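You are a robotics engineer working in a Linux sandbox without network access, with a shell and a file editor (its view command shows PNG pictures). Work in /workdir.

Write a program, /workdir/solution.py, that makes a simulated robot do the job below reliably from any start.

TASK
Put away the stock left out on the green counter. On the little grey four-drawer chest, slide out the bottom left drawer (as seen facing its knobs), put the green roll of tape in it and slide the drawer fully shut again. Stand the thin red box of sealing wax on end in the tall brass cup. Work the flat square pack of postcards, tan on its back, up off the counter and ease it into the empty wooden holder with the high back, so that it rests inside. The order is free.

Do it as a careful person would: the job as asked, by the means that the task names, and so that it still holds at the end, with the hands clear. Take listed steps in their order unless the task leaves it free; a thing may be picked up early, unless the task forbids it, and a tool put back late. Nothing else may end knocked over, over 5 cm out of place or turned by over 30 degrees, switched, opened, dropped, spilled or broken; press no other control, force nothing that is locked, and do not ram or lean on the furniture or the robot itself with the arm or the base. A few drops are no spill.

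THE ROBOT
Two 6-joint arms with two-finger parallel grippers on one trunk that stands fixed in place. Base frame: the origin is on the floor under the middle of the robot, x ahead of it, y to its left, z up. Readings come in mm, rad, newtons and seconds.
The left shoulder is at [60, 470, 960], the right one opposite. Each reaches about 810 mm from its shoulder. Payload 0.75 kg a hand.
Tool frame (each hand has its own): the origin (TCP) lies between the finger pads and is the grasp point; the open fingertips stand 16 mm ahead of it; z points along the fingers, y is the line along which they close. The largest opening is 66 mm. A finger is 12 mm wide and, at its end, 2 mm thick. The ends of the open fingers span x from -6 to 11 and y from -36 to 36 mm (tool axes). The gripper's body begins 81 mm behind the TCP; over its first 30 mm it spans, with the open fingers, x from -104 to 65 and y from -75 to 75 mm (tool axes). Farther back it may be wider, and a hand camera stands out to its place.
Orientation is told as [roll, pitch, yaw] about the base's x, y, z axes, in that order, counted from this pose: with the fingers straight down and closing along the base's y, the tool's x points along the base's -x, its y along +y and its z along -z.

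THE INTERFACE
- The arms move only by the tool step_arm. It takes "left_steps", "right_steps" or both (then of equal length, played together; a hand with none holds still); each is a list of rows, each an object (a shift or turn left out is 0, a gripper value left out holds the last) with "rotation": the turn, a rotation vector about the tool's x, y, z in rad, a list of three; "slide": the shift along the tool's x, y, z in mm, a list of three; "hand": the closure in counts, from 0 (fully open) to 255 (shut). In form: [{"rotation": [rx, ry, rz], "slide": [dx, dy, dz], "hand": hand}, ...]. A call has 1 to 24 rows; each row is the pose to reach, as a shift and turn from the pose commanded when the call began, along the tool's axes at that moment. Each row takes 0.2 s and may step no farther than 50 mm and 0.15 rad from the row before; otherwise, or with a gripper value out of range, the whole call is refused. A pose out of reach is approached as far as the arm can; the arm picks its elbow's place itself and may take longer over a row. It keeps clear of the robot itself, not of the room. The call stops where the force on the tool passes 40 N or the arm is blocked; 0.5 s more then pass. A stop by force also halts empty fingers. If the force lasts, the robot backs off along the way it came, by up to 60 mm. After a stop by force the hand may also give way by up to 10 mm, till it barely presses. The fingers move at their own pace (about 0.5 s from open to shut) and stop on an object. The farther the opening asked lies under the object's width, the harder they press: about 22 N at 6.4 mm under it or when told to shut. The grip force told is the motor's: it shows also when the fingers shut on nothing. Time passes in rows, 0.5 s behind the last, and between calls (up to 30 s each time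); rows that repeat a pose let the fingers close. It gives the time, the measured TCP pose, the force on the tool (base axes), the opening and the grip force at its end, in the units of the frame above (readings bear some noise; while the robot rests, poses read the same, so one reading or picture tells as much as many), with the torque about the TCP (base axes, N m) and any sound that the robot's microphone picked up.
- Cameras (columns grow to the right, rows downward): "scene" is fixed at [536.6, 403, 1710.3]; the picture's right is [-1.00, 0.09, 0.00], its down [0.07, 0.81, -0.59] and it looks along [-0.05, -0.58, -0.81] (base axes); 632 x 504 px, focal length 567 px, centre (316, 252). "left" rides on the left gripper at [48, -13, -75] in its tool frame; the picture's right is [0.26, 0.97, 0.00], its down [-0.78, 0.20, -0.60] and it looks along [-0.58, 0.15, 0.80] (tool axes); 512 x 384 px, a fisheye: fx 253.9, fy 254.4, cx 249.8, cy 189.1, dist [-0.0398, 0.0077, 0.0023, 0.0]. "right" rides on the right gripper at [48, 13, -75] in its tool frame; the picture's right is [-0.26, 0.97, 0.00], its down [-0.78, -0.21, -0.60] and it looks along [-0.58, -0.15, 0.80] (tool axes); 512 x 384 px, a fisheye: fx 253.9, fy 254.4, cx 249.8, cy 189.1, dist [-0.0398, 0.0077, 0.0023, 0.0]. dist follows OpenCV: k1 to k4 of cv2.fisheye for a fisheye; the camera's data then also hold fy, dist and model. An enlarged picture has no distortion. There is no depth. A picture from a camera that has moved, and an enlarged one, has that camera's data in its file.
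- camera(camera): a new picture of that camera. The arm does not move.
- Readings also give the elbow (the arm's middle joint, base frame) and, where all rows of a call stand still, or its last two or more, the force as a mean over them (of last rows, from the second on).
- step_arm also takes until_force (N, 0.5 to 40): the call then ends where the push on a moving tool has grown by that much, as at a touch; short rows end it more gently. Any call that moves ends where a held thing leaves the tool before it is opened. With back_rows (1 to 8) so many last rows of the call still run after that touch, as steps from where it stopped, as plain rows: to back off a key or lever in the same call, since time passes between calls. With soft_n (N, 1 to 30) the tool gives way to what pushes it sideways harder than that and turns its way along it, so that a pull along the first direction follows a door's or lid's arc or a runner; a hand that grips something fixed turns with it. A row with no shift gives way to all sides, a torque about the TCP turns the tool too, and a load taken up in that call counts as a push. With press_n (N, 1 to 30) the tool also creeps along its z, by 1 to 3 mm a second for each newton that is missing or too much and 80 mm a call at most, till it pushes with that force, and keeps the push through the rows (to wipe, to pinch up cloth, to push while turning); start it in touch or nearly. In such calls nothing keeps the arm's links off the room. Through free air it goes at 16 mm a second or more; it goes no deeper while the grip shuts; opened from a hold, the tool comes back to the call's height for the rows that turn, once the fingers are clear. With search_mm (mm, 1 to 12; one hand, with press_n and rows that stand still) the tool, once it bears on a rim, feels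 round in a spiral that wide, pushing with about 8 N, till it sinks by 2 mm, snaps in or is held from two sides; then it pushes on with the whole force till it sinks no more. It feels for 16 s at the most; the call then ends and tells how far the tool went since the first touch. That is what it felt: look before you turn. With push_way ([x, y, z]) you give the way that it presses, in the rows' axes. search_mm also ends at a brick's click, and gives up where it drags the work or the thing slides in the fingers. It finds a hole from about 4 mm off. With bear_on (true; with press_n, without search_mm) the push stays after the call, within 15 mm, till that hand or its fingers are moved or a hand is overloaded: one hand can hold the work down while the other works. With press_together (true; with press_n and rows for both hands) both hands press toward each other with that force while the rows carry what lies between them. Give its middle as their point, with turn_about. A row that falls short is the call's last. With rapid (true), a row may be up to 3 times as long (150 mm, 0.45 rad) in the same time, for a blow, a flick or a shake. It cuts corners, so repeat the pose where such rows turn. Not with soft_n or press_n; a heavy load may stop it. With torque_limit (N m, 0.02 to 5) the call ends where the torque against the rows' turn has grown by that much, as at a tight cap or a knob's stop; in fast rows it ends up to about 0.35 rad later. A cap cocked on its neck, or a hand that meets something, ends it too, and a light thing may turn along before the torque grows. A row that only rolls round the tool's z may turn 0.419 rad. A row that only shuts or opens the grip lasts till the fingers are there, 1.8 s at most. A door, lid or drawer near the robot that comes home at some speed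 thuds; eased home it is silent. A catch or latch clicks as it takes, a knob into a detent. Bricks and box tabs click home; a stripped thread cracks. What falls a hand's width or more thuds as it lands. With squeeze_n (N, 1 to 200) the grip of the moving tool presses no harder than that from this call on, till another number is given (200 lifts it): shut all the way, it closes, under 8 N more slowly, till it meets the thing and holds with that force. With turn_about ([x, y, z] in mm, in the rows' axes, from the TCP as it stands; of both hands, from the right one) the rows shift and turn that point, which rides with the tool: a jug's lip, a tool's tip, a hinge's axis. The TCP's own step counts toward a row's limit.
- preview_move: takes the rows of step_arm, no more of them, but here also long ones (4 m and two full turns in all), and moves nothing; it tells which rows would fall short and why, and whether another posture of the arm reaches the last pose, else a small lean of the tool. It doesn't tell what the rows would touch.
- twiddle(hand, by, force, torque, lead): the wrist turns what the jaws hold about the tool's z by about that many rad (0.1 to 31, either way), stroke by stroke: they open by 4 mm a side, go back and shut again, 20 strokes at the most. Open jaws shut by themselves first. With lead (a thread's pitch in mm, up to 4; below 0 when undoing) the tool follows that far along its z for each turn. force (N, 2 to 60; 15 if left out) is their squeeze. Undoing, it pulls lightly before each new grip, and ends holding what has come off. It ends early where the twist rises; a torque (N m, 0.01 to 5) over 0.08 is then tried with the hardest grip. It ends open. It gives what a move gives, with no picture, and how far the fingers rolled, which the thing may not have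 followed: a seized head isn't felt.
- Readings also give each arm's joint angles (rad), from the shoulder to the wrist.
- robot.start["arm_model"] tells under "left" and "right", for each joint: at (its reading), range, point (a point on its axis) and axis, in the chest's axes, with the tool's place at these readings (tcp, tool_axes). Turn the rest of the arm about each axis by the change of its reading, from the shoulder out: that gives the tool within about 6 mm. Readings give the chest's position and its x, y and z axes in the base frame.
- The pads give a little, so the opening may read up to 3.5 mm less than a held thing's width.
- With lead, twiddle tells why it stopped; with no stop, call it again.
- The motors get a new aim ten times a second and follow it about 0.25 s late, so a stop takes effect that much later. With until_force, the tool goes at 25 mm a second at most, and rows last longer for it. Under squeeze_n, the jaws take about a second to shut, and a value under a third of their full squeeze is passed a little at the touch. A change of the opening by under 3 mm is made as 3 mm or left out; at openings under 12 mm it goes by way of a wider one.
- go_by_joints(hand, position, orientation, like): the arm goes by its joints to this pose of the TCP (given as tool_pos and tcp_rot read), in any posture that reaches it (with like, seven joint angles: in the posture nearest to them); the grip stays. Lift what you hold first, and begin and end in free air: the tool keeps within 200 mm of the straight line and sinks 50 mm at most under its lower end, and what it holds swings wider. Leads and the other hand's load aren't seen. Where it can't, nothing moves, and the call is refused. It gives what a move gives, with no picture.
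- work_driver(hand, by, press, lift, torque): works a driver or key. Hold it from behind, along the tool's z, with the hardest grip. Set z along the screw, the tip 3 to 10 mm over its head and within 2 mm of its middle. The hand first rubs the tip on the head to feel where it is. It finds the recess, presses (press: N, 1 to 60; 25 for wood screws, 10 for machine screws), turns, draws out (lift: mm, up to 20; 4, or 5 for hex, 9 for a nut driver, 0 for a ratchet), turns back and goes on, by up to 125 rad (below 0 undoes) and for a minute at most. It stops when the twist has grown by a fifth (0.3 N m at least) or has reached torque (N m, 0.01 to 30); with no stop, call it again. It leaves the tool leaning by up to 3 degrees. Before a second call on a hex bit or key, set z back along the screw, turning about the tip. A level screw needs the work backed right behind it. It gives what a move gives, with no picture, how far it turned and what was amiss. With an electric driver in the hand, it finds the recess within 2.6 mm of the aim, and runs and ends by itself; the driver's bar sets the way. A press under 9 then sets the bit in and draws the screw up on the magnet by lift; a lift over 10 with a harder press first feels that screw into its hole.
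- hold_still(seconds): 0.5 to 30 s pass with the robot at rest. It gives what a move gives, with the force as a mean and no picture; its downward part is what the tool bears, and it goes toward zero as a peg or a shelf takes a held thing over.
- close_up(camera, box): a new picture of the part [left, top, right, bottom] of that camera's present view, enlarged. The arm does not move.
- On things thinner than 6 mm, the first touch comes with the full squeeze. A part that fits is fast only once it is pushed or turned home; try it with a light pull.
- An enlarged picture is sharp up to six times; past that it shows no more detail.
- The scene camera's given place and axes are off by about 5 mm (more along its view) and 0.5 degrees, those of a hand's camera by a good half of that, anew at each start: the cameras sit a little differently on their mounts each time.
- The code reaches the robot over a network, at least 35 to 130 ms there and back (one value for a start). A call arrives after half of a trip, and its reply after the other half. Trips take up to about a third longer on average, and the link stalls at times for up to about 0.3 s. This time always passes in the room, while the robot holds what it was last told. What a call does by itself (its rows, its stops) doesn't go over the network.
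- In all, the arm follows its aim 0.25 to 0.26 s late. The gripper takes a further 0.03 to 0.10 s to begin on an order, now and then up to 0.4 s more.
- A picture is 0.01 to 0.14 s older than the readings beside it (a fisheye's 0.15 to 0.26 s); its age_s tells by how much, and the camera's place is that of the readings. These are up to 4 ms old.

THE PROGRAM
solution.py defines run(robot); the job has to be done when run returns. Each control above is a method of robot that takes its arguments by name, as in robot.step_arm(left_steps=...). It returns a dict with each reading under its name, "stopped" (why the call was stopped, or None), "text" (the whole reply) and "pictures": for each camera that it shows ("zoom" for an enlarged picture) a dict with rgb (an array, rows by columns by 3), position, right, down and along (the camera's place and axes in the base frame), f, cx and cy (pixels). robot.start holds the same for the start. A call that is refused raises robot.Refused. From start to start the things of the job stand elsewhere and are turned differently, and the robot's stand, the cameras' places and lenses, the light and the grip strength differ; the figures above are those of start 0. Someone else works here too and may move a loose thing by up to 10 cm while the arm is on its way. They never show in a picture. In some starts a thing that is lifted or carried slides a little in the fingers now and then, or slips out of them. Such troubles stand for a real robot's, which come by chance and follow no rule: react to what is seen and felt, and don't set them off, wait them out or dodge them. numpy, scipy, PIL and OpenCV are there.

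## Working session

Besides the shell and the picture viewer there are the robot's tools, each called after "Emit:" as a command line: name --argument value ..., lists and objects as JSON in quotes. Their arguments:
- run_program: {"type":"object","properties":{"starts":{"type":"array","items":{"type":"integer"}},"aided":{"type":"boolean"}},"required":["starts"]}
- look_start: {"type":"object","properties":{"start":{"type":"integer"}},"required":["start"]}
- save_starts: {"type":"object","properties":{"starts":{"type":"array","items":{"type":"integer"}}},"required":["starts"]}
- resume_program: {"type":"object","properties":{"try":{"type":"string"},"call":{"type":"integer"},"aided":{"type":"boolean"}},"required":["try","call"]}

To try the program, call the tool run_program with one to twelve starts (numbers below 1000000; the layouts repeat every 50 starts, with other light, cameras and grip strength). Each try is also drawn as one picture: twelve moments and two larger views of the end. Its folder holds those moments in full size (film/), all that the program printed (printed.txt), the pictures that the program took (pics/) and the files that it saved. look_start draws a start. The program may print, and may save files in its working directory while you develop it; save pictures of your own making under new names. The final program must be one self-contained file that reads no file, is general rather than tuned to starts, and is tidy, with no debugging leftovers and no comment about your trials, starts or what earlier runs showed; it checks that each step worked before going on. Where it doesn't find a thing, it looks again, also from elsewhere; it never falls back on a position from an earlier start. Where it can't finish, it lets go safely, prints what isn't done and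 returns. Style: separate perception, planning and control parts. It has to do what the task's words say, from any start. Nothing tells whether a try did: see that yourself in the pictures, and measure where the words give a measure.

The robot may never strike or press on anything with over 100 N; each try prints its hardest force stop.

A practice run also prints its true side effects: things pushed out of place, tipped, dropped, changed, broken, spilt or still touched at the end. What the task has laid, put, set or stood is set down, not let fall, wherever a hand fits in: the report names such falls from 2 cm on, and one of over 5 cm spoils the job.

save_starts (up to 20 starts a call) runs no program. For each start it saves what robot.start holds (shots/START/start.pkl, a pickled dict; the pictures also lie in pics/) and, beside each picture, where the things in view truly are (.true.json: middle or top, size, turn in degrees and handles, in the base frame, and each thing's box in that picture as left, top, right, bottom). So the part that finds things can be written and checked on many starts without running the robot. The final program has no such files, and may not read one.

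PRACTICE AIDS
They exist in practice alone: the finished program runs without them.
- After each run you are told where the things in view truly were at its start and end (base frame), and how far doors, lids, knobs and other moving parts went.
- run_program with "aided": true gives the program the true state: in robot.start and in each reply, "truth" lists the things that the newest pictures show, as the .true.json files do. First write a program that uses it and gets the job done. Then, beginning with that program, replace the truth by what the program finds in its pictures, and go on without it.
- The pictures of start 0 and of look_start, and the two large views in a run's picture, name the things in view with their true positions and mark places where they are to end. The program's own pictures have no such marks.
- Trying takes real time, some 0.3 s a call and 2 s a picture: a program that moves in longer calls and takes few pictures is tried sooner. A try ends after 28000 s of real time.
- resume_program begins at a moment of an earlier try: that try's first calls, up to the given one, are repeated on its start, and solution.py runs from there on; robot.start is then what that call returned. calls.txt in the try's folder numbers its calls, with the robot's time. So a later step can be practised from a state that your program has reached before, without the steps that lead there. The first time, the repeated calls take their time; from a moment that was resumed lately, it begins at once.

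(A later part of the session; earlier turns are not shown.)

Emit:
run_program --starts '[355,366,373,394]' --aided true

```text
start 355: the program ran to its end; ended at 537 s after 253 calls; force stops 0; side effects: none; picture: runs/030_start355/film.png
truly, at the start (base frame, mm): third small drawer middle [597.0, -32.0, 888.0], slid to 0.0 (shut 0.0, open 50.0); washi tape roll middle [306.0, 28.0, 867.0], turned 118.0 degrees; sealing wax box middle [342.0, 153.0, 883.0], turned 173.0 degrees; brass cup top [548.0, 236.0, 864.0], turned 27.0 degrees; postcard pack middle [312.0, -209.0, 863.0], turned -90.0 degrees; postcard box top [470.0, -275.0, 865.0], turned -106.0 degrees; postcard box middle [470.0, -275.0, 901.0], turned -106.0 degrees; second small drawer middle [597.0, -108.0, 953.0], slid to 0.0 (shut 0.0, open 50.0); first small drawer middle [597.0, -32.0, 953.0], slid to 0.0 (shut 0.0, open 50.0); small drawer chest middle [600.0, -70.0, 927.0], turned -90.0 degrees; cash key middle [501.0, 347.0, 965.0], slid to -0.0 (shut 0.0, open 3.0); fourth small drawer middle [597.0, -108.0, 888.0], slid to 0.0 (shut 0.0, open 50.0); brass cup middle [548.0, 236.0, 910.0], turned 27.0 degrees; spray bottle trigger middle [693.0, -250.0, 1085.0], turned to -0.0 degrees (shut 0.0, open 20.0); add key middle [543.0, 347.0, 965.0], slid to -0.0 (shut 0.0, open 3.0); six key middle [543.0, 392.0, 965.0], slid to -0.0 (shut 0.0, open 3.0)
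truly, at the end (base frame, mm): third small drawer middle [599.0, -32.0, 888.0], slid to -0.0 (shut 0.0, open 50.0); third small drawer tray top [599.0, -32.0, 868.0], turned -91.0 degrees; sealing wax box middle [547.0, 235.0, 918.0], turned -53.0 degrees; brass cup top [548.0, 236.0, 864.0], turned 27.0 degrees; postcard pack middle [504.0, -282.0, 916.0], turned -106.0 degrees; postcard box top [470.0, -275.0, 865.0], turned -106.0 degrees; cash key middle [501.0, 347.0, 965.0], slid to -0.0 (shut 0.0, open 3.0); zero key middle [459.0, 470.0, 965.0], slid to -0.0 (shut 0.0, open 3.0); postcard box middle [470.0, -275.0, 901.0], turned -106.0 degrees; add key middle [543.0, 347.0, 965.0], slid to -0.0 (shut 0.0, open 3.0); six key middle [543.0, 392.0, 965.0], slid to -0.0 (shut 0.0, open 3.0); cash drawer middle [483.0, 469.0, 889.0], slid to 0.0 (shut 0.0, open 170.0); brass cup middle [548.0, 236.0, 910.0], turned 27.0 degrees; clear key middle [585.0, 347.0, 965.0], slid to -0.0 (shut 0.0, open 3.0); nine key middle [585.0, 392.0, 965.0], slid to -0.0 (shut 0.0, open 3.0); seven key middle [585.0, 470.0, 965.0], slid to -0.0 (shut 0.0, open 3.0)
truly, parts that move: third small drawer slides from 0 (shut) to 50 (open) mm: 0 at the start, 0 to 50 on the way, -0 at the end; second small drawer slides from 0 (shut) to 50 (open) mm: 0 at the start, 0 to 0.1 on the way, 0.1 at the end; first small drawer slides from 0 (shut) to 50 (open) mm: 0 at the start, 0 to 0 on the way, 0 at the end; cash key slides from 0 (shut) to 3 (open) mm: -0 at the start, -0 to -0 on the way, -0 at the end; fourth small drawer slides from 0 (shut) to 50 (open) mm: 0 at the start, 0 to 0 on the way, 0 at the end; spray bottle trigger turns from 0 (shut) to 20 (open) degrees: -0 at the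 start, -0 to -0 on the way, -0 at the end; add key slides from 0 (shut) to 3 (open) mm: -0 at the start, -0 to -0 on the way, -0 at the end; six key slides from 0 (shut) to 3 (open) mm: -0 at the start, -0 to -0 on the way, -0 at the end
Setback: the drawer has been pushed in.

start 366: the program ran to its end; ended at 822 s after 428 calls; force stops 0; side effects: none; picture: runs/030_start366/film.png
truly, at the start (base frame, mm): third small drawer middle [547.0, 18.0, 888.0], slid to 0.0 (shut 0.0, open 50.0); washi tape roll middle [320.0, 73.0, 867.0], turned 142.0 degrees; third small drawer tray top [547.0, 18.0, 868.0], turned -90.0 degrees; sealing wax box middle [308.0, 262.0, 883.0], turned -24.0 degrees; postcard pack middle [262.0, -159.0, 863.0], turned -90.0 degrees; postcard box top [414.0, -225.0, 865.0], turned 23.0 degrees; brass cup middle [431.0, 69.0, 910.0], turned -43.0 degrees; postcard box middle [414.0, -225.0, 901.0], turned 23.0 degrees; second small drawer middle [547.0, -58.0, 953.0], slid to 0.0 (shut 0.0, open 50.0); first small drawer middle [547.0, 18.0, 953.0], slid to 0.0 (shut 0.0, open 50.0); small drawer chest middle [550.0, -20.0, 927.0], turned -90.0 degrees; fourth small drawer middle [547.0, -58.0, 888.0], slid to 0.0 (shut 0.0, open 50.0); cash key middle [451.0, 397.0, 965.0], slid to -0.0 (shut 0.0, open 3.0); spray bottle trigger middle [643.0, -200.0, 1085.0], turned to -0.0 degrees (shut 0.0, open 20.0); add key middle [493.0, 397.0, 965.0], slid to -0.0 (shut 0.0, open 3.0); three key middle [451.0, 442.0, 965.0], slid to -0.0 (shut 0.0, open 3.0)
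truly, at the end (base frame, mm): third small drawer middle [567.0, 22.0, 888.0], slid to 0.0 (shut 0.0, open 50.0); washi tape roll middle [330.0, 68.0, 867.0], turned 28.0 degrees; sealing wax box middle [441.0, 102.0, 918.0], turned 30.0 degrees; brass cup top [442.0, 102.0, 864.0], turned -44.0 degrees; postcard pack middle [400.0, -193.0, 916.0], turned -157.0 degrees; postcard box top [414.0, -225.0, 865.0], turned 23.0 degrees; cash key middle [451.0, 397.0, 965.0], slid to -0.0 (shut 0.0, open 3.0); postcard box middle [414.0, -225.0, 901.0], turned 23.0 degrees; three key middle [451.0, 442.0, 965.0], slid to -0.0 (shut 0.0, open 3.0); two dollar coin middle [372.0, 422.0, 876.0], turned -90.0 degrees; add key middle [493.0, 397.0, 965.0], slid to -0.0 (shut 0.0, open 3.0); two key middle [451.0, 481.0, 965.0], slid to -0.0 (shut 0.0, open 3.0); zero key middle [409.0, 520.0, 965.0], slid to -0.0 (shut 0.0, open 3.0); six key middle [493.0, 442.0, 965.0], slid to -0.0 (shut 0.0, open 3.0); clear key middle [535.0, 397.0, 965.0], slid to -0.0 (shut 0.0, open 3.0); one key middle [451.0, 520.0, 965.0], slid to -0.0 (shut 0.0, open 3.0)
truly, parts that move: third small drawer slides from 0 (shut) to 50 (open) mm: 0 at the start, 0 to 50 on the way, 0 at the end; second small drawer slides from 0 (shut) to 50 (open) mm: 0 at the start, 0 to 0.2 on the way, 0 at the end; first small drawer slides from 0 (shut) to 50 (open) mm: 0 at the start, 0 to 0.3 on the way, 0.3 at the end; fourth small drawer slides from 0 (shut) to 50 (open) mm: 0 at the start, 0 to 0 on the way, 0 at the end; cash key slides from 0 (shut) to 3 (open) mm: -0 at the start, -0 to -0 on the way, -0 at the end; spray bottle trigger turns from 0 (shut) to 20 (open) degrees: -0 at the start, -0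 to -0 on the way, -0 at the end; add key slides from 0 (shut) to 3 (open) mm: -0 at the start, -0 to -0 on the way, -0 at the end; three key slides from 0 (shut) to 3 (open) mm: -0 at the start, -0 to -0 on the way, -0 at the end
Setback: the drawer has been pushed in.
Setback: the fingers did not meet what they should.
Setback: the fingers did not meet what they should.
Setback: there is no room to take the knob.
Setback: there is no room to take the knob.
Setback: there is no room to take the knob.
Setback: there is no room to take the knob.
Setback: there is no room to take the knob.
Not done: the tape in the drawer.

start 373: the program ran to its end; ended at 595 s after 264 calls; force stops 0; side effects: none; picture: runs/030_start373/film.png
truly, at the start (base frame, mm): third small drawer middle [597.0, -82.0, 888.0], slid to 0.0 (shut 0.0, open 50.0); washi tape roll middle [461.0, -32.0, 867.0], turned 58.0 degrees; third small drawer tray top [597.0, -82.0, 868.0], turned -90.0 degrees; sealing wax box middle [368.0, 184.0, 883.0], turned -101.0 degrees; postcard pack middle [312.0, -259.0, 863.0], turned -90.0 degrees; postcard box top [471.0, -309.0, 865.0], turned -7.0 degrees; brass cup middle [529.0, 121.0, 910.0], turned 37.0 degrees; cash key middle [501.0, 297.0, 965.0], slid to -0.0 (shut 0.0, open 3.0); postcard box middle [471.0, -309.0, 901.0], turned -7.0 degrees; add key middle [543.0, 297.0, 965.0], slid to -0.0 (shut 0.0, open 3.0); three key middle [501.0, 342.0, 965.0], slid to -0.0 (shut 0.0, open 3.0); second small drawer middle [596.0, -158.0, 953.0], slid to 0.0 (shut 0.0, open 50.0); first small drawer middle [597.0, -82.0, 953.0], slid to 0.0 (shut 0.0, open 50.0); small drawer chest middle [600.0, -120.0, 927.0], turned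 -90.0 degrees; six key middle [543.0, 342.0, 965.0], slid to -0.0 (shut 0.0, open 3.0); two key middle [501.0, 381.0, 965.0], slid to -0.0 (shut 0.0, open 3.0)
truly, at the end (base frame, mm): third small drawer middle [603.0, -82.0, 888.0], slid to -0.0 (shut 0.0, open 50.0); third small drawer tray top [603.0, -82.0, 868.0], turned -92.0 degrees; sealing wax box middle [528.0, 119.0, 918.0], turned 71.0 degrees; postcard pack middle [474.0, -276.0, 915.0], turned -7.0 degrees; postcard box top [471.0, -309.0, 865.0], turned -7.0 degrees; zero key middle [459.0, 420.0, 965.0], slid to -0.0 (shut 0.0, open 3.0); cash key middle [501.0, 297.0, 965.0], slid to -0.0 (shut 0.0, open 3.0); three key middle [501.0, 342.0, 965.0], slid to -0.0 (shut 0.0, open 3.0); two key middle [501.0, 381.0, 965.0], slid to -0.0 (shut 0.0, open 3.0); postcard box middle [471.0, -309.0, 901.0], turned -7.0 degrees; one key middle [501.0, 420.0, 965.0], slid to -0.0 (shut 0.0, open 3.0); add key middle [543.0, 297.0, 965.0], slid to -0.0 (shut 0.0, open 3.0); six key middle [543.0, 342.0, 965.0], slid to -0.0 (shut 0.0, open 3.0); five key middle [543.0, 381.0, 965.0], slid to -0.0 (shut 0.0, open 3.0); cash drawer middle [483.0, 419.0, 889.0], slid to 0.0 (shut 0.0, open 170.0); four key middle [543.0, 420.0, 965.0], slid to -0.0 (shut 0.0, open 3.0)
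truly, parts that move: third small drawer slides from 0 (shut) to 50 (open) mm: 0 at the start, 0 to 50 on the way, -0 at the end; cash key slides from 0 (shut) to 3 (open) mm: -0 at the start, -0 to -0 on the way, -0 at the end; add key slides from 0 (shut) to 3 (open) mm: -0 at the start, -0 to -0 on the way, -0 at the end; three key slides from 0 (shut) to 3 (open) mm: -0 at the start, -0 to -0 on the way, -0 at the end; second small drawer slides from 0 (shut) to 50 (open) mm: 0 at the start, 0 to 0.2 on the way, 0.2 at the end; first small drawer slides from 0 (shut) to 50 (open) mm: 0 at the start, 0 to 0.2 on the way, 0.2 at the end; six key slides from 0 (shut) to 3 (open) mm: -0 at the start, -0 to -0 on the way, -0 at the end; two key slides from 0 (shut) to 3 (open) mm: -0 at the start, -0 to -0 on the way, -0 at the end
Setback: the drawer has been pushed in.

start 394: the program ran to its end; ended at 517 s after 250 calls; force stops 0; side effects: none; picture: runs/030_start394/film.png
truly, at the start (base frame, mm): third small drawer middle [597.0, 18.0, 888.0], slid to 0.0 (shut 0.0, open 50.0); washi tape roll middle [378.0, 51.0, 867.0], turned 124.0 degrees; third small drawer tray top [597.0, 18.0, 868.0], turned -90.0 degrees; sealing wax box middle [349.0, 267.0, 883.0], turned -176.0 degrees; postcard pack middle [312.0, -159.0, 863.0], turned -90.0 degrees; postcard box top [485.0, -179.0, 865.0], turned 6.0 degrees; postcard box middle [485.0, -179.0, 901.0], turned 6.0 degrees; second small drawer middle [597.0, -58.0, 953.0], slid to 0.0 (shut 0.0, open 50.0); first small drawer middle [597.0, 18.0, 953.0], slid to 0.0 (shut 0.0, open 50.0); small drawer chest middle [600.0, -20.0, 927.0], turned -90.0 degrees; cash key middle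 [501.0, 397.0, 965.0], slid to -0.0 (shut 0.0, open 3.0); fourth small drawer middle [597.0, -58.0, 888.0], slid to 0.0 (shut 0.0, open 50.0); add key middle [543.0, 397.0, 965.0], slid to -0.0 (shut 0.0, open 3.0); three key middle [501.0, 442.0, 965.0], slid to -0.0 (shut 0.0, open 3.0); spray bottle trigger middle [693.0, -200.0, 1085.0], turned to -0.0 degrees (shut 0.0, open 20.0); clear key middle [585.0, 397.0, 965.0], slid to -0.0 (shut 0.0, open 3.0)
truly, at the end (base frame, mm): third small drawer middle [597.0, 19.0, 888.0], slid to -0.0 (shut 0.0, open 50.0); third small drawer tray top [598.0, 19.0, 868.0], turned -91.0 degrees; sealing wax box middle [701.0, 161.0, 918.0], turned -117.0 degrees; brass cup top [703.0, 160.0, 864.0], turned -76.0 degrees; postcard pack middle [480.0, -147.0, 915.0], turned 6.0 degrees; postcard box top [485.0, -179.0, 865.0], turned 6.0 degrees; cash key middle [501.0, 397.0, 965.0], slid to -0.0 (shut 0.0, open 3.0); three key middle [501.0, 442.0, 965.0], slid to -0.0 (shut 0.0, open 3.0); zero key middle [459.0, 520.0, 965.0], slid to -0.0 (shut 0.0, open 3.0); add key middle [543.0, 397.0, 965.0], slid to -0.0 (shut 0.0, open 3.0); two key middle [501.0, 481.0, 965.0], slid to -0.0 (shut 0.0, open 3.0); postcard box middle [485.0, -179.0, 901.0], turned 6.0 degrees; six key middle [543.0, 442.0, 965.0], slid to -0.0 (shut 0.0, open 3.0); one key middle [501.0, 520.0, 965.0], slid to -0.0 (shut 0.0, open 3.0); five key middle [543.0, 481.0, 965.0], slid to -0.0 (shut 0.0, open 3.0); clear key middle [585.0, 397.0, 965.0], slid to -0.0 (shut 0.0, open 3.0)
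truly, parts that move: third small drawer slides from 0 (shut) to 50 (open) mm: 0 at the start, 0 to 50 on the way, -0 at the end; second small drawer slides from 0 (shut) to 50 (open) mm: 0 at the start, 0 to 0.1 on the way, 0.1 at the end; first small drawer slides from 0 (shut) to 50 (open) mm: 0 at the start, 0 to 0 on the way, 0 at the end; cash key slides from 0 (shut) to 3 (open) mm: -0 at the start, -0 to -0 on the way, -0 at the end; fourth small drawer slides from 0 (shut) to 50 (open) mm: 0 at the start, 0 to 0.1 on the way, 0.1 at the end; add key slides from 0 (shut) to 3 (open) mm: -0 at the start, -0 to -0 on the way, -0 at the end; three key slides from 0 (shut) to 3 (open) mm: -0 at the start, -0 to -0 on the way, -0 at the end; spray bottle trigger turns from 0 (shut) to 20 (open) degrees: -0 at the start, -0 to -0 on the way, -0 at the end
Setback: the drawer has been pushed in.
```

```bash
cd /workdir; cut -c1-190 runs/030_start366/out.txt | sed -n '/== stow_tape/,$p' | grep -v "^look.*take_in.*{}  " | grep -v "rest the arm" | head -230
```

```text
== stow_tape (call 53)
== find tape (call 53)
  l 55 rows 15 to [ 260.2  290.5 1099.1] err [-0.8  0.2  1.8] F [ 8. -8.  5.] gap 23.2 
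look 22 call 60 take_in ['scene', 'scene', 'left', 'right'] 2.2s {'tape': 1.46}  ch[7,1,1] ho[5,0,0] pa[5,1,1] wa[6,1,0] cu[7,1,0] ta[6,0,1]
== slide_drawer 50.0 (call 60)
== find chest (call 60)
look 23 call 64 take_in ['scene', 'scene', 'left', 'right'] 3.5s {'chest': 1.07}  ch[7,1,1] ho[5,0,0] pa[5,1,1] wa[6,1,0] cu[7,1,0] ta[6,0,1]
== with_room cup  (call 64)
SETBACK there is no room to take the knob
== make_handy cup (call 64)
PLAN push the cup aside: 116 ['right', 72, 45] 2.1s
== shove cup right (call 64)
  r 66 rows 17 to [408.5 -14.4 924. ] err [1.6 0.6 1.2] F [-10.  -9.   3.] gap 50.2 
  r 68 rows 15 to [419.1  15.2 893. ] err [0.4 1.9 1. ] F [-10. -11.   3.] gap 50.2 
  r 69 rows 1 to [419.2  15.1 892.8] err [ 0.6 -0.7  0. ] F [ 1.  2. -2.] gap 50.2 
  r 71 rows 5 to [423.3  26.9 893.5] err [0.4 1.6 1.4] F [-6. -9.  3.] gap 50.2 touch
  r 72 rows 9 to [433.8  59.1 893.3] err [ 1.1 -0.1 -2. ] F [-12. -15.   1.] gap 50.2 touch
  r 73 rows 8 to [424.   28.6 924.9] err [-0.9  0.2  0.6] F [ 9. 12. -4.] gap 50.2 touch
== find cup (call 73)
  r 74 rows 18 to [ 261.1 -289.4 1100.6] err [ 1.1 -1.4  1.6] F [5. 7. 3.] gap 50.2 
look 26 call 79 take_in ['scene', 'scene', 'left', 'right'] 2.0s {'cup': 1.08}  ch[8,2,1] ho[6,1,0] pa[7,1,1] wa[8,2,0] cu[7,2,0] ta[7,1,1]
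PLAN take the knob: 103 ['right', 22, 31, -14] 1.0s
== reach drawer right (call 79)
  r 81 rows 19 to [456.9  -0.  933.8] err [0.2 2.4 2. ] F [ -8. -13.   4.] gap 36.1 
  r 84 rows 7 to [486.5  11.1 915.5] err [-1.4  1.9  0.2] F [ -9. -14.   3.] gap 36.1 
  r 86 rows 6 to [503.8  18.7 904.6] err [-3.6  3.4 -2.3] F [-12. -14.   3.] gap 35.7 
  r 87 rows 1 to [503.9  18.7 904.3] err [-1.6  0.8 -0.5] F [-0.  3. -2.] gap 35.7 
  r 88 rows 1 to [503.9  18.7 904.3] err [-1.7  0.8 -0.4] F [-3. -0. -2.] gap 35.7 
  r 89 rows 1 to [503.9  18.7 904.2] err [-0.4  0.1  0.3] F [ 0.  5. -0.] gap 35.7 
  r 91 rows 1 to [505.   19.  903.7] err [-0.2  0.1 -0. ] F [-8. -7. -2.] gap 35.7 
== shut 10 (call 91)
   gap 9.9
  r 93 rows 19 to [453.4  19.  903.7] err [ 3.  -0.6  1.8] F [12. 15. -4.] gap 9.9 touch
== leave_knob right right (call 93)
  r 95 rows 5 to [417.6   5.4 927.3] err [-0.9  1.2  0.4] F [ 6. 13. -5.] gap 36.1 touch
look 31 call 97 locate ['right', 'scene'] 0.1s ('drawer', 8, 0.67, '[-85.5  38.1  -0.    1. ]')  ch[8,2,1] ho[7,1,0] pa[7,2,1] wa[8,2,0] cu[7,2,0] ta[7,1,1]
== with_room tape  (call 97)
  r 98 rows 18 to [ 260.2 -288.3 1099.3] err [ 1.5 -1.6  1.6] F [6. 8. 4.] gap 36.1 
PLAN take the tape: 111 ['left', 0, 55] 0.8s
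== pick tape left (call 99)
== reach tape left (call 99)
  l 101 rows 11 to [305.2 106.1 928.6] err [ 1.6 -1.4  1.7] F [ 0. -0.  7.] gap 66.1 
  l 104 rows 7 to [317.9  87.7 899.3] err [-0.9  0.3 -1.1] F [-8.  9.  3.] gap 66.1 
  l 106 rows 6 to [324.2  78.4 880.2] err [0.9 0.9 1.3] F [-6. 10.  4.] gap 66.1 
  l 107 rows 1 to [324.2  78.4 880.2] err [ 0.2 -0.1  0.8] F [-6.  6.  4.] gap 66.1 
  l 109 rows 1 to [324.2  78.3 880.8] err [-0.4 -0.7  0.1] F [ 2. -4.  0.] gap 66.1 
== shut 200 (call 109)
   gap 42.9
  l 111 rows 6 to [324.3  78.1 915.9] err [-1.1  1.2 -0.7] F [  1.  -2. -10.] gap 42.9 touch
look 36 call 113 locate ['left', 'scene'] 0.1s ('tape', 10, 0.45, '[ 3.2  0.2 12.2  1. ]')  ch[8,2,1] ho[7,1,0] pa[7,2,1] wa[8,2,0] cu[7,2,0] ta[7,2,0]
== hand_over left (call 113)
PLAN hand the tape over: 120 [-90, 3, 111, 120, 79, 70, 31, 20] 5.0s
  l 114 rows 13 to [347.  120.2 940. ] err [ 1.2 -1.7  1.1] F [ 10. -10.  -5.] gap 42.9 
look 38 call 116 locate ['left', 'scene'] 0.1s ('tape', 10, 0.63, '[ 3.4  0.2 12.   1. ]')  ch[8,2,1] ho[7,1,0] pa[7,2,1] wa[8,2,0] cu[7,2,0] ta[6,2,1]
== reach tape right (call 116)
  r 119 rows 19 to [356.7  32.5 960.1] err [ 3.5 -2.2  0.3] F [-6. -7.  3.] gap 40.3 
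  r 122 rows 7 to [351.5  69.  948.1] err [-0.1 -0.7 -0.1] F [ -8. -12.   3.] gap 40.3 
  r 124 rows 6 to [350.8  88.8 941.2] err [-0.1 -0.8 -0.5] F [ -8. -13.   3.] gap 40.3 
  r 126 rows 1 to [351.7  88.8 941.6] err [ 4.9 -1.5  1. ] F [-10. -10.   3.] gap 40.3 
  r 127 rows 1 to [351.7  88.8 941.6] err [-2.2  0.3 -1.5] F [ 1.  1. -2.] gap 40.3 
  r 128 rows 1 to [351.7  88.9 941.6] err [ 1.8 -2.  -1.3] F [-5. -3. -1.] gap 40.3 
  r 129 rows 1 to [351.7  88.9 941.6] err [-0.7 -0.1 -0.3] F [ 2.  1. -2.] gap 40.3 
== shut 200 (call 129)
   gap 14.4
  l 132 rows 5 to [332.4 161.1 968.8] err [-0.3  0.3 -0.1] F [ 7. -7. -6.] gap 65.7 touch
  l 133 rows 15 to [ 260.3  289.5 1100. ] err [-1.6 -0.5  0.4] F [ 2. -3. -7.] gap 65.7 
look 43 call 136 locate ['right', 'scene'] 1.2s ('tape', 10, 0.35, '[ 3.7 -0.2 26.2  1. ]')  ch[8,2,1] ho[7,2,0] pa[7,2,1] wa[8,2,0] cu[7,2,1] ta[8,3,0]
BUMP 0
== slide_drawer 0 (call 136)
  r 138 rows 21 to [ 259.3 -289.8 1100.6] err [-1.3 -1.8  2.6] F [5. 8. 6.] gap 14.4 
== with_room tape  (call 138)
PLAN take the knob: 98 ['left', 20, 22, -34] 0.5s
== reach drawer left (call 138)
  l 141 rows 27 to [406.5   3.2 923.9] err [-2.9 -0.8 -2.2] F [-5. 22.  2.] gap 36.9 
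  l 144 rows 7 to [439.8  14.4 909.6] err [-1.  -1.1 -2.2] F [-3.  1.  5.] gap 36.9 
  l 146 rows 6 to [458.6  21.  902.4] err [-0.  -1.3  1. ] F [-1. -3.  5.] gap 36.9 
  l 147 rows 1 to [458.6  21.  902.4] err [ 0.1 -0.3 -1.3] F [-2.  5. -2.] gap 36.9 
  l 149 rows 1 to [458.4  20.8 902.8] err [-0.1 -0.6 -0.6] F [-8. 20.  3.] gap 36.9 
  l 150 rows 18 to [509.3  19.2 902.6] err [-3.2 -3.3 -1.1] F [-15.  23.   4.] gap 36.5 touch
== leave_knob left left (call 150)
  l 152 rows 5 to [466.5   2.8 918.5] err [-1.1 -0.1 -2.5] F [ 13. -26.  -7.] gap 36.9 touch
look 48 call 154 locate ['left', 'scene'] 0.1s ('drawer', 8, 0.46, '[-36.4  38.5  -0.    1. ]')  ch[8,2,1] ho[7,1,0] pa[7,2,1] wa[8,2,0] cu[7,2,1] ta[7,4,1]
== set_in right  (call 154)
  l 156 rows 28 to [ 259.5  289.4 1101.2] err [-1.6  2.8 -1. ] F [  6. -11.   6.] gap 36.9 
PLAN put the tape into the drawer: 11 [135, 28, -5, 31, 57, -9, -9, 50] 10.2s
  r 159 rows 22 to [ 461.8   11.1 1000.6] err [ 0.5  0.5 -0.1] F [ -8. -10.  -1.] gap 14.1 
== check_way_in right drawer  (call 159)
look 50 call 161 locate ['right', 'scene'] 1.2s ('tape', 10, 0.32, '[ 3.6 -0.1 26.   1. ]')  ch[8,2,1] ho[7,1,0] pa[7,2,1] wa[8,2,0] cu[7,2,0] ta[7,1,2]
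look 51 call 161 locate ['right', 'scene'] 0.7s ('drawer', 8, 0.16, '[-35.6  38.    0.1   1. ]')  ch[8,2,1] ho[6,1,0] pa[7,2,1] wa[8,3,0] cu[7,2,0] ta[7,1,2]
SETBACK the drawer has been pushed in
== recover (call 161)
  r 162 rows 9 to [ 462.3  -23.9 1036. ] err [-0.2 -0.5 -1.2] F [13. 19.  2.] gap 14.1 touch
== stow_tape (call 162)
== slide_drawer 50.0 (call 162)
  r 163 rows 20 to [ 260.1 -290.9 1099.5] err [-1.7 -0.6  1. ] F [7. 8. 5.] gap 14.4 
== with_room tape  (call 163)
PLAN take the knob: 96 ['left', 21, 22, -33] 0.6s
== reach drawer left (call 163)
  l 166 rows 28 to [460.2   2.4 924.1] err [-1.7 -1.1 -1.2] F [-9. 23.  3.] gap 36.1 
  l 169 rows 7 to [493.2  14.8 909.6] err [ 0.3  0.2 -0.6] F [-10.  18.   4.] gap 36.1 
  l 171 rows 6 to [512.2  20.9 901.5] err [-3.  -2.1 -1.7] F [-12.  14.   4.] gap 35.7 
  l 172 rows 1 to [512.2  21.  901.5] err [-1.  -2.5  2.1] F [-3.  2. -0.] gap 35.7 
  l 173 rows 1 to [512.2  20.9 901.6] err [-0.8 -1.8  0.9] F [-10.  14.  -1.] gap 35.7 
  l 174 rows 1 to [512.2  20.9 901.6] err [-0.6 -0.9 -0.6] F [-6.  7. -1.] gap 35.7 
look 54 call 175 take_in ['left'] 0.7s {'chest': -0.07} {'chest'} ho[6,1,0] pa[7,2,1] wa[8,3,0] cu[7,2,1] ta[7,3,2]
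  l 176 rows 2 to [512.1  20.3 902. ] err [-0.3  0.4 -4.1] F [-11.  21.   4.] gap 36.1 
  l 177 rows 1 to [512.1  20.2 901.8] err [ 0.7 -0.4  0.7] F [  6. -11.  -3.] gap 36.1 
== shut 10 (call 177)
   gap 0.0
SETBACK the fingers did not meet what they should
== recover (call 179)
  l 180 rows 9 to [465.7  18.7 924.9] err [-0.6  0.5 -3.6] F [ 13. -24.  -7.] gap 36.1 touch
  r 181 rows 9 to [ 257.  -293.1 1149.8] err [ 0.1 -0.2 -0.5] F [ -5.  -7. -10.] gap 14.4 touch
== put_down right (call 181)
PLAN put the tape down: 59 [76, -245, 27, 26] 5.6s
  r 183 rows 16 to [ 290.8 -252.3  928.6] err [ 0.2  0.8 -0.9] F [1. 1. 4.] gap 14.1 
look 55 call 185 take_in ['right', 'scene'] 0.9s {'chest': 0.12} {'chest'} ho[7,1,0] pa[7,2,1] wa[8,2,0] cu[7,2,1] ta[6,1,2]
look 56 call 185 locate ['right', 'scene'] 1.6s ('tape', 10, 0.26, '[ 3.9 -0.3 26.6  1. ]') {'chest'} ho[6,1,0] pa[6,2,1] wa[8,2,0] cu[7,2,1] ta[6,1,2]
  r 186 rows 5 to [ 291.6 -252.   898.6] err [-0.6 -0.5 -0.7] F [3. 1. 7.] gap 14.1 
  r 187 rows 4 to [ 291.4 -252.1  888.5] err [ 0.7 -0.2  0.5] F [1. 2. 9.] gap 14.1 touch
== let_go right 26.1 (call 187)
  r 189 rows 9 to [ 256.7 -252.9  922.5] err [ 0.2 -3.2 -0.5] F [ 3.  5. -8.] gap 26.2 touch
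== stow_tape (call 189)
== find tape (call 189)
  l 191 rows 27 to [ 259.8  290.2 1101. ] err [ 1.   4.1 -2. ] F [  6. -10.   6.] gap 36.1 
  r 193 rows 15 to [ 260.1 -290.2 1099.6] err [-2.4 -1.7  1.4] F [ 1.  2. -8.] gap 26.2 
look 57 call 198 take_in ['scene', 'scene', 'left', 'right'] 8.0s {'chest': 0.01, 'tape': 0.72} {'chest'} ho[7,2,0] pa[7,2,1] wa[8,3,0] cu[7,2,1] ta[7,1,1]
== slide_drawer 50.0 (call 198)
== with_room tape  (call 198)
PLAN take the knob: 97 ['right', 22, 24, -29] 0.9s
== reach drawer right (call 198)
  r 200 rows 20 to [463.2   3.8 926.5] err [ 2.6 -0.8 -3.2] F [ -7. -12.   4.] gap 36.1 
look 58 call 202 take_in ['right', 'scene'] 1.4s {'chest': -0.05} {'chest'} ho[7,2,0] pa[7,2,1] wa[8,3,0] cu[7,3,1] ta[7,2,1]
  r 203 rows 6 to [495.3  14.5 912.4] err [ 0.7 -1.6 -2. ] F [ -9. -14.   3.] gap 36.1 
look 59 call 204 take_in ['right'] 0.6s {'chest': -0.03} {'chest'} ho[7,2,0] pa[7,2,1] wa[8,3,0] cu[7,2,1] ta[7,1,1]
  r 205 rows 6 to [513.3  19.7 903.1] err [-0.9 -0.6 -2. ] F [-10. -13.   4.] gap 35.7 
  r 206 rows 1 to [513.3  19.8 902.9] err [-0.2  0.5  0.4] F [ 4.  5. -2.] gap 36.1 
look 60 call 207 take_in ['right'] 0.5s {'chest': 0.03} {'chest'} ho[7,2,0] pa[7,2,1] wa[8,3,0] cu[7,2,1] ta[7,1,1]
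  r 208 rows 1 to [513.4  19.8 902.6] err [-0.   0.8  1.7] F [-6. -8. -1.] gap 35.7 
  r 209 rows 1 to [513.4  19.9 902.6] err [-0.6  0.9  0.6] F [ 0.  3. -1.] gap 35.7 
== shut 10 (call 209)
   gap 0.0
SETBACK the fingers did not meet what they should
== recover (call 211)
  r 212 rows 9 to [473.3  -1.1 923. ] err [ 0.9 -1.8 -0.2] F [10. 15. -6.] gap 36.1 touch
== stow_tape (call 212)
== find tape (call 212)
  r 213 rows 20 to [ 260.1 -290.4 1100.6] err [-1.5 -1.6  2.7] F [7. 8. 5.] gap 36.1 
look 61 call 218 take_in ['scene', 'scene', 'left', 'right'] 18.5s {'chest': -0.17, 'tape': 0.68} {'chest'} ho[7,2,0] pa[7,2,1] wa[8,3,0] cu[7,2,1] ta[7,2,1]
== look_closely tape  (call 218)
PLAN look closely: 138 ['right', 0, 62, 230] 0.4s
  r 219 rows 5 to [ 289.9 -282.2 1011.5] err [-0.6 -1.8  0.1] F [-1.  0.  7.] gap 66.1 
look 62 call 221 take_in ['right', 'scene'] 11.5s {'chest': 0.34, 'tape': 0.32}  ch[8,3,1] ho[7,2,0] pa[7,2,1] wa[8,3,0] cu[7,2,1] ta[7,2,1]
== slide_drawer 50.0 (call 221)
== with_room tape  (call 221)
  r 222 rows 5 to [ 260.3 -289.9 1100. ] err [-0.7 -2.8  2.1] F [ 2. -1. -6.] gap 66.1 
SETBACK there is no room to take the knob
== make_handy tape (call 223)
PLAN take the tape: 111 ['right', 0, 60] 1.3s
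== pick tape right (call 223)
== reach tape right (call 223)
  r 225 rows 9 to [ 286.5 -268.5  932. ] err [-0.6 -1.6 -1.5] F [-1.  2.  7.] gap 66.1 
  r 228 rows 7 to [ 301.  -255.3  900.3] err [ 0.4 -0.4 -0. ] F [-6. -7.  2.] gap 66.1 
  r 230 rows 6 to [ 308.9 -248.4  881.3] err [-0.4 -0.6 -0.3] F [-8. -6.  3.] gap 66.1 
  r 232 rows 1 to [ 308.5 -248.9  881. ] err [0.6 0.4 0.7] F [ 3.  1. -4.] gap 66.1 
== shut 200 (call 232)
   gap 41.0
  r 234 rows 6 to [ 309.4 -248.9  916.7] err [-0.2 -1.1  0.5] F [  0.   0. -11.] gap 41.0 touch
look 67 call 236 locate ['right', 'scene'] 1.1s ('tape', 10, 0.35, '[ 3.8  0.  12.4  1. ]')  ch[8,3,0] ho[7,2,0] pa[7,2,0] wa[8,3,0] cu[7,2,1] ta[7,2,0]
== put_down right (call 236)
PLAN put the tape down: 93 [100, 70, 14, -30] 1.9s
  r 238 rows 27 to [334.1  69.6 920.8] err [-0.6 -0.4 -2.3] F [ -6. -22.  -2.] gap 40.7 
look 69 call 240 locate ['right', 'scene'] 0.1s ('tape', 10, 0.49, '[ 3.9  0.  12.2  1. ]')  ch[8,2,0] ho[7,2,0] pa[7,2,0] wa[8,2,0] cu[7,2,1] ta[8,2,0]
  r 241 rows 5 to [332.9  70.1 890.8] err [ 0.4  0.8 -0.1] F [1. 4. 4.] gap 40.7 
  r 242 rows 4 to [332.9  70.1 880.7] err [0.8 0.3 0.4] F [0. 6. 7.] gap 40.7 touch
== let_go right 52.7 (call 242)
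  r 244 rows 9 to [311.7  70.1 924.3] err [-1.1  0.3  0.1] F [ 2.  1. -6.] gap 52.8 touch
== find tape (call 244)
  r 246 rows 23 to [ 259.  -289.4 1100.3] err [-0.7 -2.2 -0.4] F [5. 7. 4.] gap 52.8 
look 70 call 251 take_in ['scene', 'scene', 'left', 'right'] 5.2s {'tape': 1.5}  ch[7,2,0] ho[7,2,0] pa[7,2,0] wa[8,2,0] cu[7,2,1] ta[7,2,1]
SETBACK there is no room to take the knob
== recover (call 251)
== shut_drawer (call 251)
== slide_drawer 0 (call 251)
== stow_pack (call 251)
== find pack (call 251)
look 71 call 255 take_in ['scene', 'scene', 'left', 'right'] 5.1s {'pack': 1.16}  ch[7,2,1] ho[7,2,0] pa[7,2,0] wa[8,2,0] cu[7,2,1] ta[7,2,0]
== find holder (call 255)
look 72 call 259 take_in ['scene', 'scene', 'left', 'right'] 7.0s {'holder': 1.31}  ch[7,3,1] ho[7,2,0] pa[7,2,0] wa[8,2,0] cu[7,2,1] ta[7,2,0]
== with_room pack  (call 259)
PLAN take the pack: 109 [90, -90, 0, 0, 30, 12, 12] 4.2s
== peel_pack right   (call 259)
== reach pack right  (call 259)
  r 262 rows 21 to [ 193.5 -162.3  887.7] err [ 1.3 -2.1 -0.1] F [ 2. -4.  4.] gap 36.1 
  r 265 rows 4 to [ 213.2 -161.8  876.9] err [ 0.8  0.1 -1. ] F [-2.  2.  5.] gap 36.1 
  r 267 rows 4 to [ 225.  -161.3  869.9] err [ 0.5 -0.2 -2.2] F [-0.  1.  4.] gap 36.1 
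  r 268 rows 1 to [ 224.9 -161.3  869.9] err [0.9 0.4 0.8] F [ 1. -0. -2.] gap 36.1 
  r 270 rows 1 to [ 225.2 -161.3  869.4] err [-0.6  1.2  0.2] F [-3. -2. -2.] gap 36.1 
== shut 6 (call 270)
   gap 15.6
  r 272 rows 12 to [ 235.  -161.2  914.8] err [ 0.4 -0.6  2.4] F [-1.  4. -8.] gap 6.5 touch
== shut (call 272)
   gap 5.7
  r 274 rows 4 to [ 234.8 -161.1  939.9] err [0.1 0.4 1.4] F [  2.  -0. -10.] gap 5.7 touch
look 77 call 276 locate ['right', 'scene'] 0.3s ('pack', 10, 0.57, '[ 0.3 -0.1 52.3  1. ]')  ch[8,3,1] ho[7,2,0] pa[8,1,0] wa[8,3,0] cu[7,3,1] ta[7,3,0]
== set_in right  (call 276)
PLAN stand the pack in the holder: 112 [-90, 12, 12] 0.7s
  r 278 rows 23 to [ 405.7 -190.3 1065.1] err [-1.  -1.1 -0.1] F [-12. -12.  -9.] gap 5.7 
== check_way_in right holder  (call 278)
look 79 call 280 locate ['right', 'scene'] 0.2s ('pack', 10, 0.49, '[ 0.4 -0.2 51.6  1. ]')  ch[8,3,1] ho[7,2,0] pa[8,2,0] wa[8,3,0] cu[7,3,1] ta[7,3,0]
PLAN stand the pack in the holder: 116 [-90, 12, 12] 0.7s
  r 281 rows 1 to [ 405.5 -188.6 1066.6] err [-1.1  0.3 -0. ] F [-12. -13.  -8.] gap 5.7 
== check_way_in right holder  (call 281)
look 81 call 283 locate ['right', 'scene'] 0.3s ('pack', 10, 0.47, '[ 0.3 -0.3 51.5  1. ]')  ch[8,3,1] ho[7,2,0] pa[7,2,1] wa[8,3,0] cu[7,3,1] ta[7,3,1]
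  r 284 rows 15 to [ 405.6 -188.8 1006.7] err [ 0.6 -2.  -0.7] F [1. 1. 6.] gap 5.7 
  r 285 rows 1 to [ 405.6 -189.  1006.3] err [-1.2  0.7 -0.5] F [7. 6. 2.] gap 5.7 
== check_way_in right holder  (call 285)
look 83 call 287 locate ['right', 'scene'] 0.2s ('pack', 10, 0.54, '[ 0.4 -0.1 51.   1. ]')  ch[8,3,1] ho[7,2,0] pa[8,2,1] wa[8,3,0] cu[7,3,1] ta[7,3,1]
  r 288 rows 10 to [ 405.2 -187.8  966.6] err [-0.5 -0.1  1. ] F [ 5.  8. 12.] gap 5.7 touch
== let_go right 20.895823858761414 (call 288)
  r 290 rows 5 to [ 399.1 -182.4  967.1] err [-0.4 -1.5  1.6] F [ 8.  8. -3.] gap 21.3 touch
== confirm right pack (call 290)
  r 291 rows 9 to [ 398.8 -183.9 1018.6] err [-0.6 -1.   1. ] F [ 1. -0. -8.] gap 21.3 touch
look 84 call 293 take_in ['right', 'scene'] 4.4s {'pack': 0.78}  ch[8,3,1] ho[7,2,0] pa[8,1,2] wa[8,3,0] cu[7,3,1] ta[7,3,1]
== clear_hands (call 293)
  r 295 rows 18 to [ 260.8 -291.7 1098. ] err [-1.5 -1.3  0.8] F [6. 8. 7.] gap 21.3 
== survey (call 296)
look 85 call 299 take_in ['scene', 'left', 'right'] 5.1s {'chest': 0.64, 'holder': 0.68, 'cup': 0.65, 'tape': 1.16}  ch[8,3,1] ho[7,2,0] pa[7,1,2] wa[8,3,0] cu[7,3,1] ta[7,3,1]
== stow_wax (call 299)
== stow_tape (call 299)
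```

View /workdir/runs/030_start366/film.png

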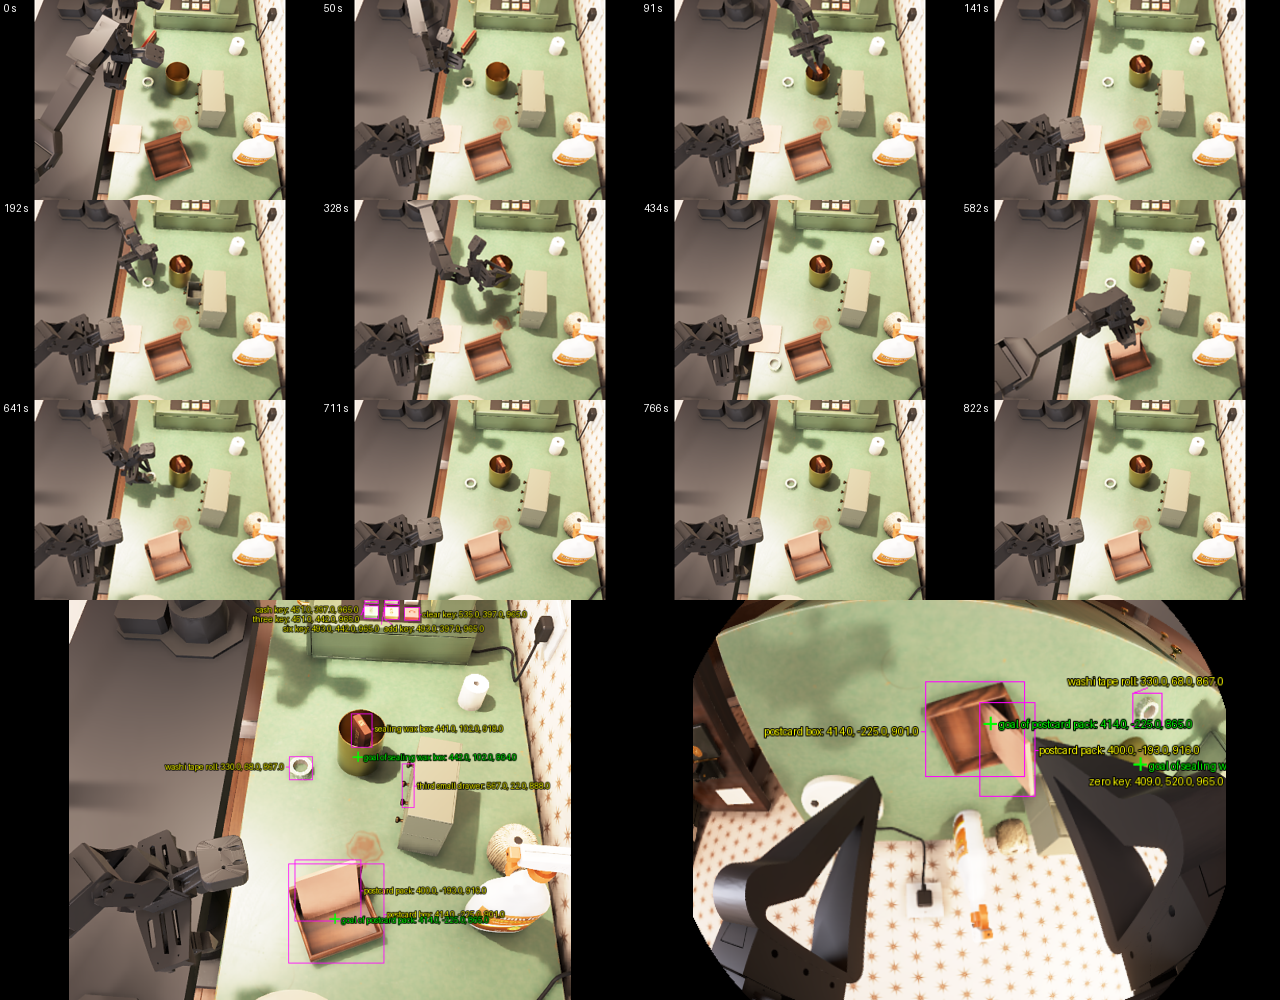

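```bash
cd /workdir/dev; grep -n "def knows" -A6 parts/p3*.py; grep -n "def things" -A6 parts/p3*.py;  grep -n "def places" -A4 parts/p3*.py; grep -n "^FINGER\b\|^FINGERTIP\|^KNOB\|CHEST_FRONT" -A1 parts/p2*.py | head -30; sed -n 245,285p parts/p2*.py; grep -n "BUMPED" parts/*.py
```

```text
49:    def knows(self, name):
50-        return name in self.ties and name not in self.missing
51-
52-    def places(self):
53-        return {name: self[name] for name in self.things() if name not in self.missing}
54-
55-    def parent(self, name):
46:    def things(self):
47-        return [name for name in SHAPES if name in self.ties]
48-
49-    def knows(self, name):
50-        return name in self.ties and name not in self.missing
51-
52-    def places(self):
52:    def places(self):
53-        return {name: self[name] for name in self.things() if name not in self.missing}
54-
55-    def parent(self, name):
56-        return self.ties[name][0] if name in self.ties else None
12:FINGERTIP = 16.0
13-
--
15:FINGER = np.array([[16, -1.5, 9, 0, 2.5], [-17, -12.5, 15.5, 2, 15], [-32, -18, 18, 4, 21.5],
16-                   [-37, -20, 21.5, 5, 31], [-50, -25, 24, 6, 31], [-81, -30, 20, 8, 33]])
--
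231:CHEST_FRONT = -36.0
232:KNOB_OUT, KNOB_RADIUS, KNOB_SQUASH = 10.0, 5.8, np.array([0.7, 1, 1])
233:KNOB = np.array([-KNOB_OUT, 0, 34.5])
234-DRAWER_SIZE, DRAWER_WALL, DRAWER_FLOOR, DRAWER_RIM, DRAWER_TRAVEL = (66.0, 68.6), 2.0, 8.0, 64.0, 50.0
235:DRAWER_SHUT = shift(CHEST_FRONT, 38, 0)
236-
--
254:    front, back = CHEST_FRONT, -CHEST_FRONT
255-    shape = Shape().edges((front, -78, 0), (back, 78, 135)).painted((-25, 25), (-60, 0, 60), (30, 110))
    shape.round_solid((373, 120), 0, 85, 0, 35).solid((350, 110, 30), (458, 130, 330))
    shape.solid((220, 110, 330), (458, 130, 456)).round_solid((188, 120), 0, 38, 395, 456)
    shape.round_solid((168, 120), 0, 60, 345, 395).round_solid((160, 120), 0, 80, 300, 345)
    shape.solid((398, 350, 0), (512, 408, 270))
    return shape.round_solid((487, 480), 0, 42, 0, 70).round_solid((440, 840), 0, 25, 0, 57)


def chest_shape():
    """From the middle of the footprint, knobs toward -x; the bottom left drawer is a thing of its own."""
    front, back = CHEST_FRONT, -CHEST_FRONT
    shape = Shape().edges((front, -78, 0), (back, 78, 135)).painted((-25, 25), (-60, 0, 60), (30, 110))
    shape.solid((front, -78, 0), (back, 2, 135)).solid((front, -78, 65.5), (back, 78, 135))
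    shape.solid((front, 74, 0), (back, 78, 135)).solid((back - 4, -78, 0), (back, 78, 135))
    for y, z in ((-38, 0), (-38, 65.5), (38, 65.5)):
        shape.knob(KNOB + [front, y, z])
    return shape


def drawer_shape():
    """From the foot of the middle of the drawer's face."""
    (x, y), wall, low, high = DRAWER_SIZE, DRAWER_WALL, DRAWER_FLOOR - 3, DRAWER_RIM
    shape = Shape().edges((0, -y / 2, low), (x, y / 2, high)).knob(KNOB)
    shape.solid((0, -y / 2, low), (wall, y / 2, high)).solid((x - wall, -y / 2, low), (x, y / 2, high))
    shape.solid((0, -y / 2, low), (x, wall - y / 2, high)).solid((0, y / 2 - wall, low), (x, y / 2, high))
    return shape.solid((0, -y / 2, low), (x, y / 2, DRAWER_FLOOR))


def holder_shape():
    """From the middle of the footprint, the high back toward +y."""
    (x, y), wall = HOLDER_HALF, HOLDER_WALL
    shape = Shape().frame(-x, x, -y, y, 0).frame(-x, x, y - wall, y, HOLDER_BACK)
    shape.line((-x, y - wall, HOLDER_RIM), (-x, -y, HOLDER_RIM), (x, -y, HOLDER_RIM), (x, y - wall, HOLDER_RIM))
    for side in (-x, x):
        shape.line((side, -y, 0), (side, -y, HOLDER_RIM)).line((side, y, 0), (side, y, HOLDER_BACK))
        shape.line((side, y - wall, HOLDER_RIM), (side, y - wall, HOLDER_BACK))
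    shape.solid((-x, -y, 0), (wall - x, y, HOLDER_RIM)).solid((x - wall, -y, 0), (x, y, HOLDER_RIM))
    shape.solid((-x, -y, 0), (x, wall - y, HOLDER_RIM)).solid((-x, y - wall, 0), (x, y, HOLDER_BACK))
    return shape.solid((-x, -y, 0), (x, y, HOLDER_FLOOR)).painted((-50, -17, 17, 50), (-40, 0, 40), (18,))


def cup_shape():
parts/p4_search.py:41:BUMPED = np.array([6, 6, 0.2, 0.002, 0.002, 0.06])
parts/p4_search.py:316:            bumped, place = search.weigh(name, Place(belief[name], BUMPED))
```

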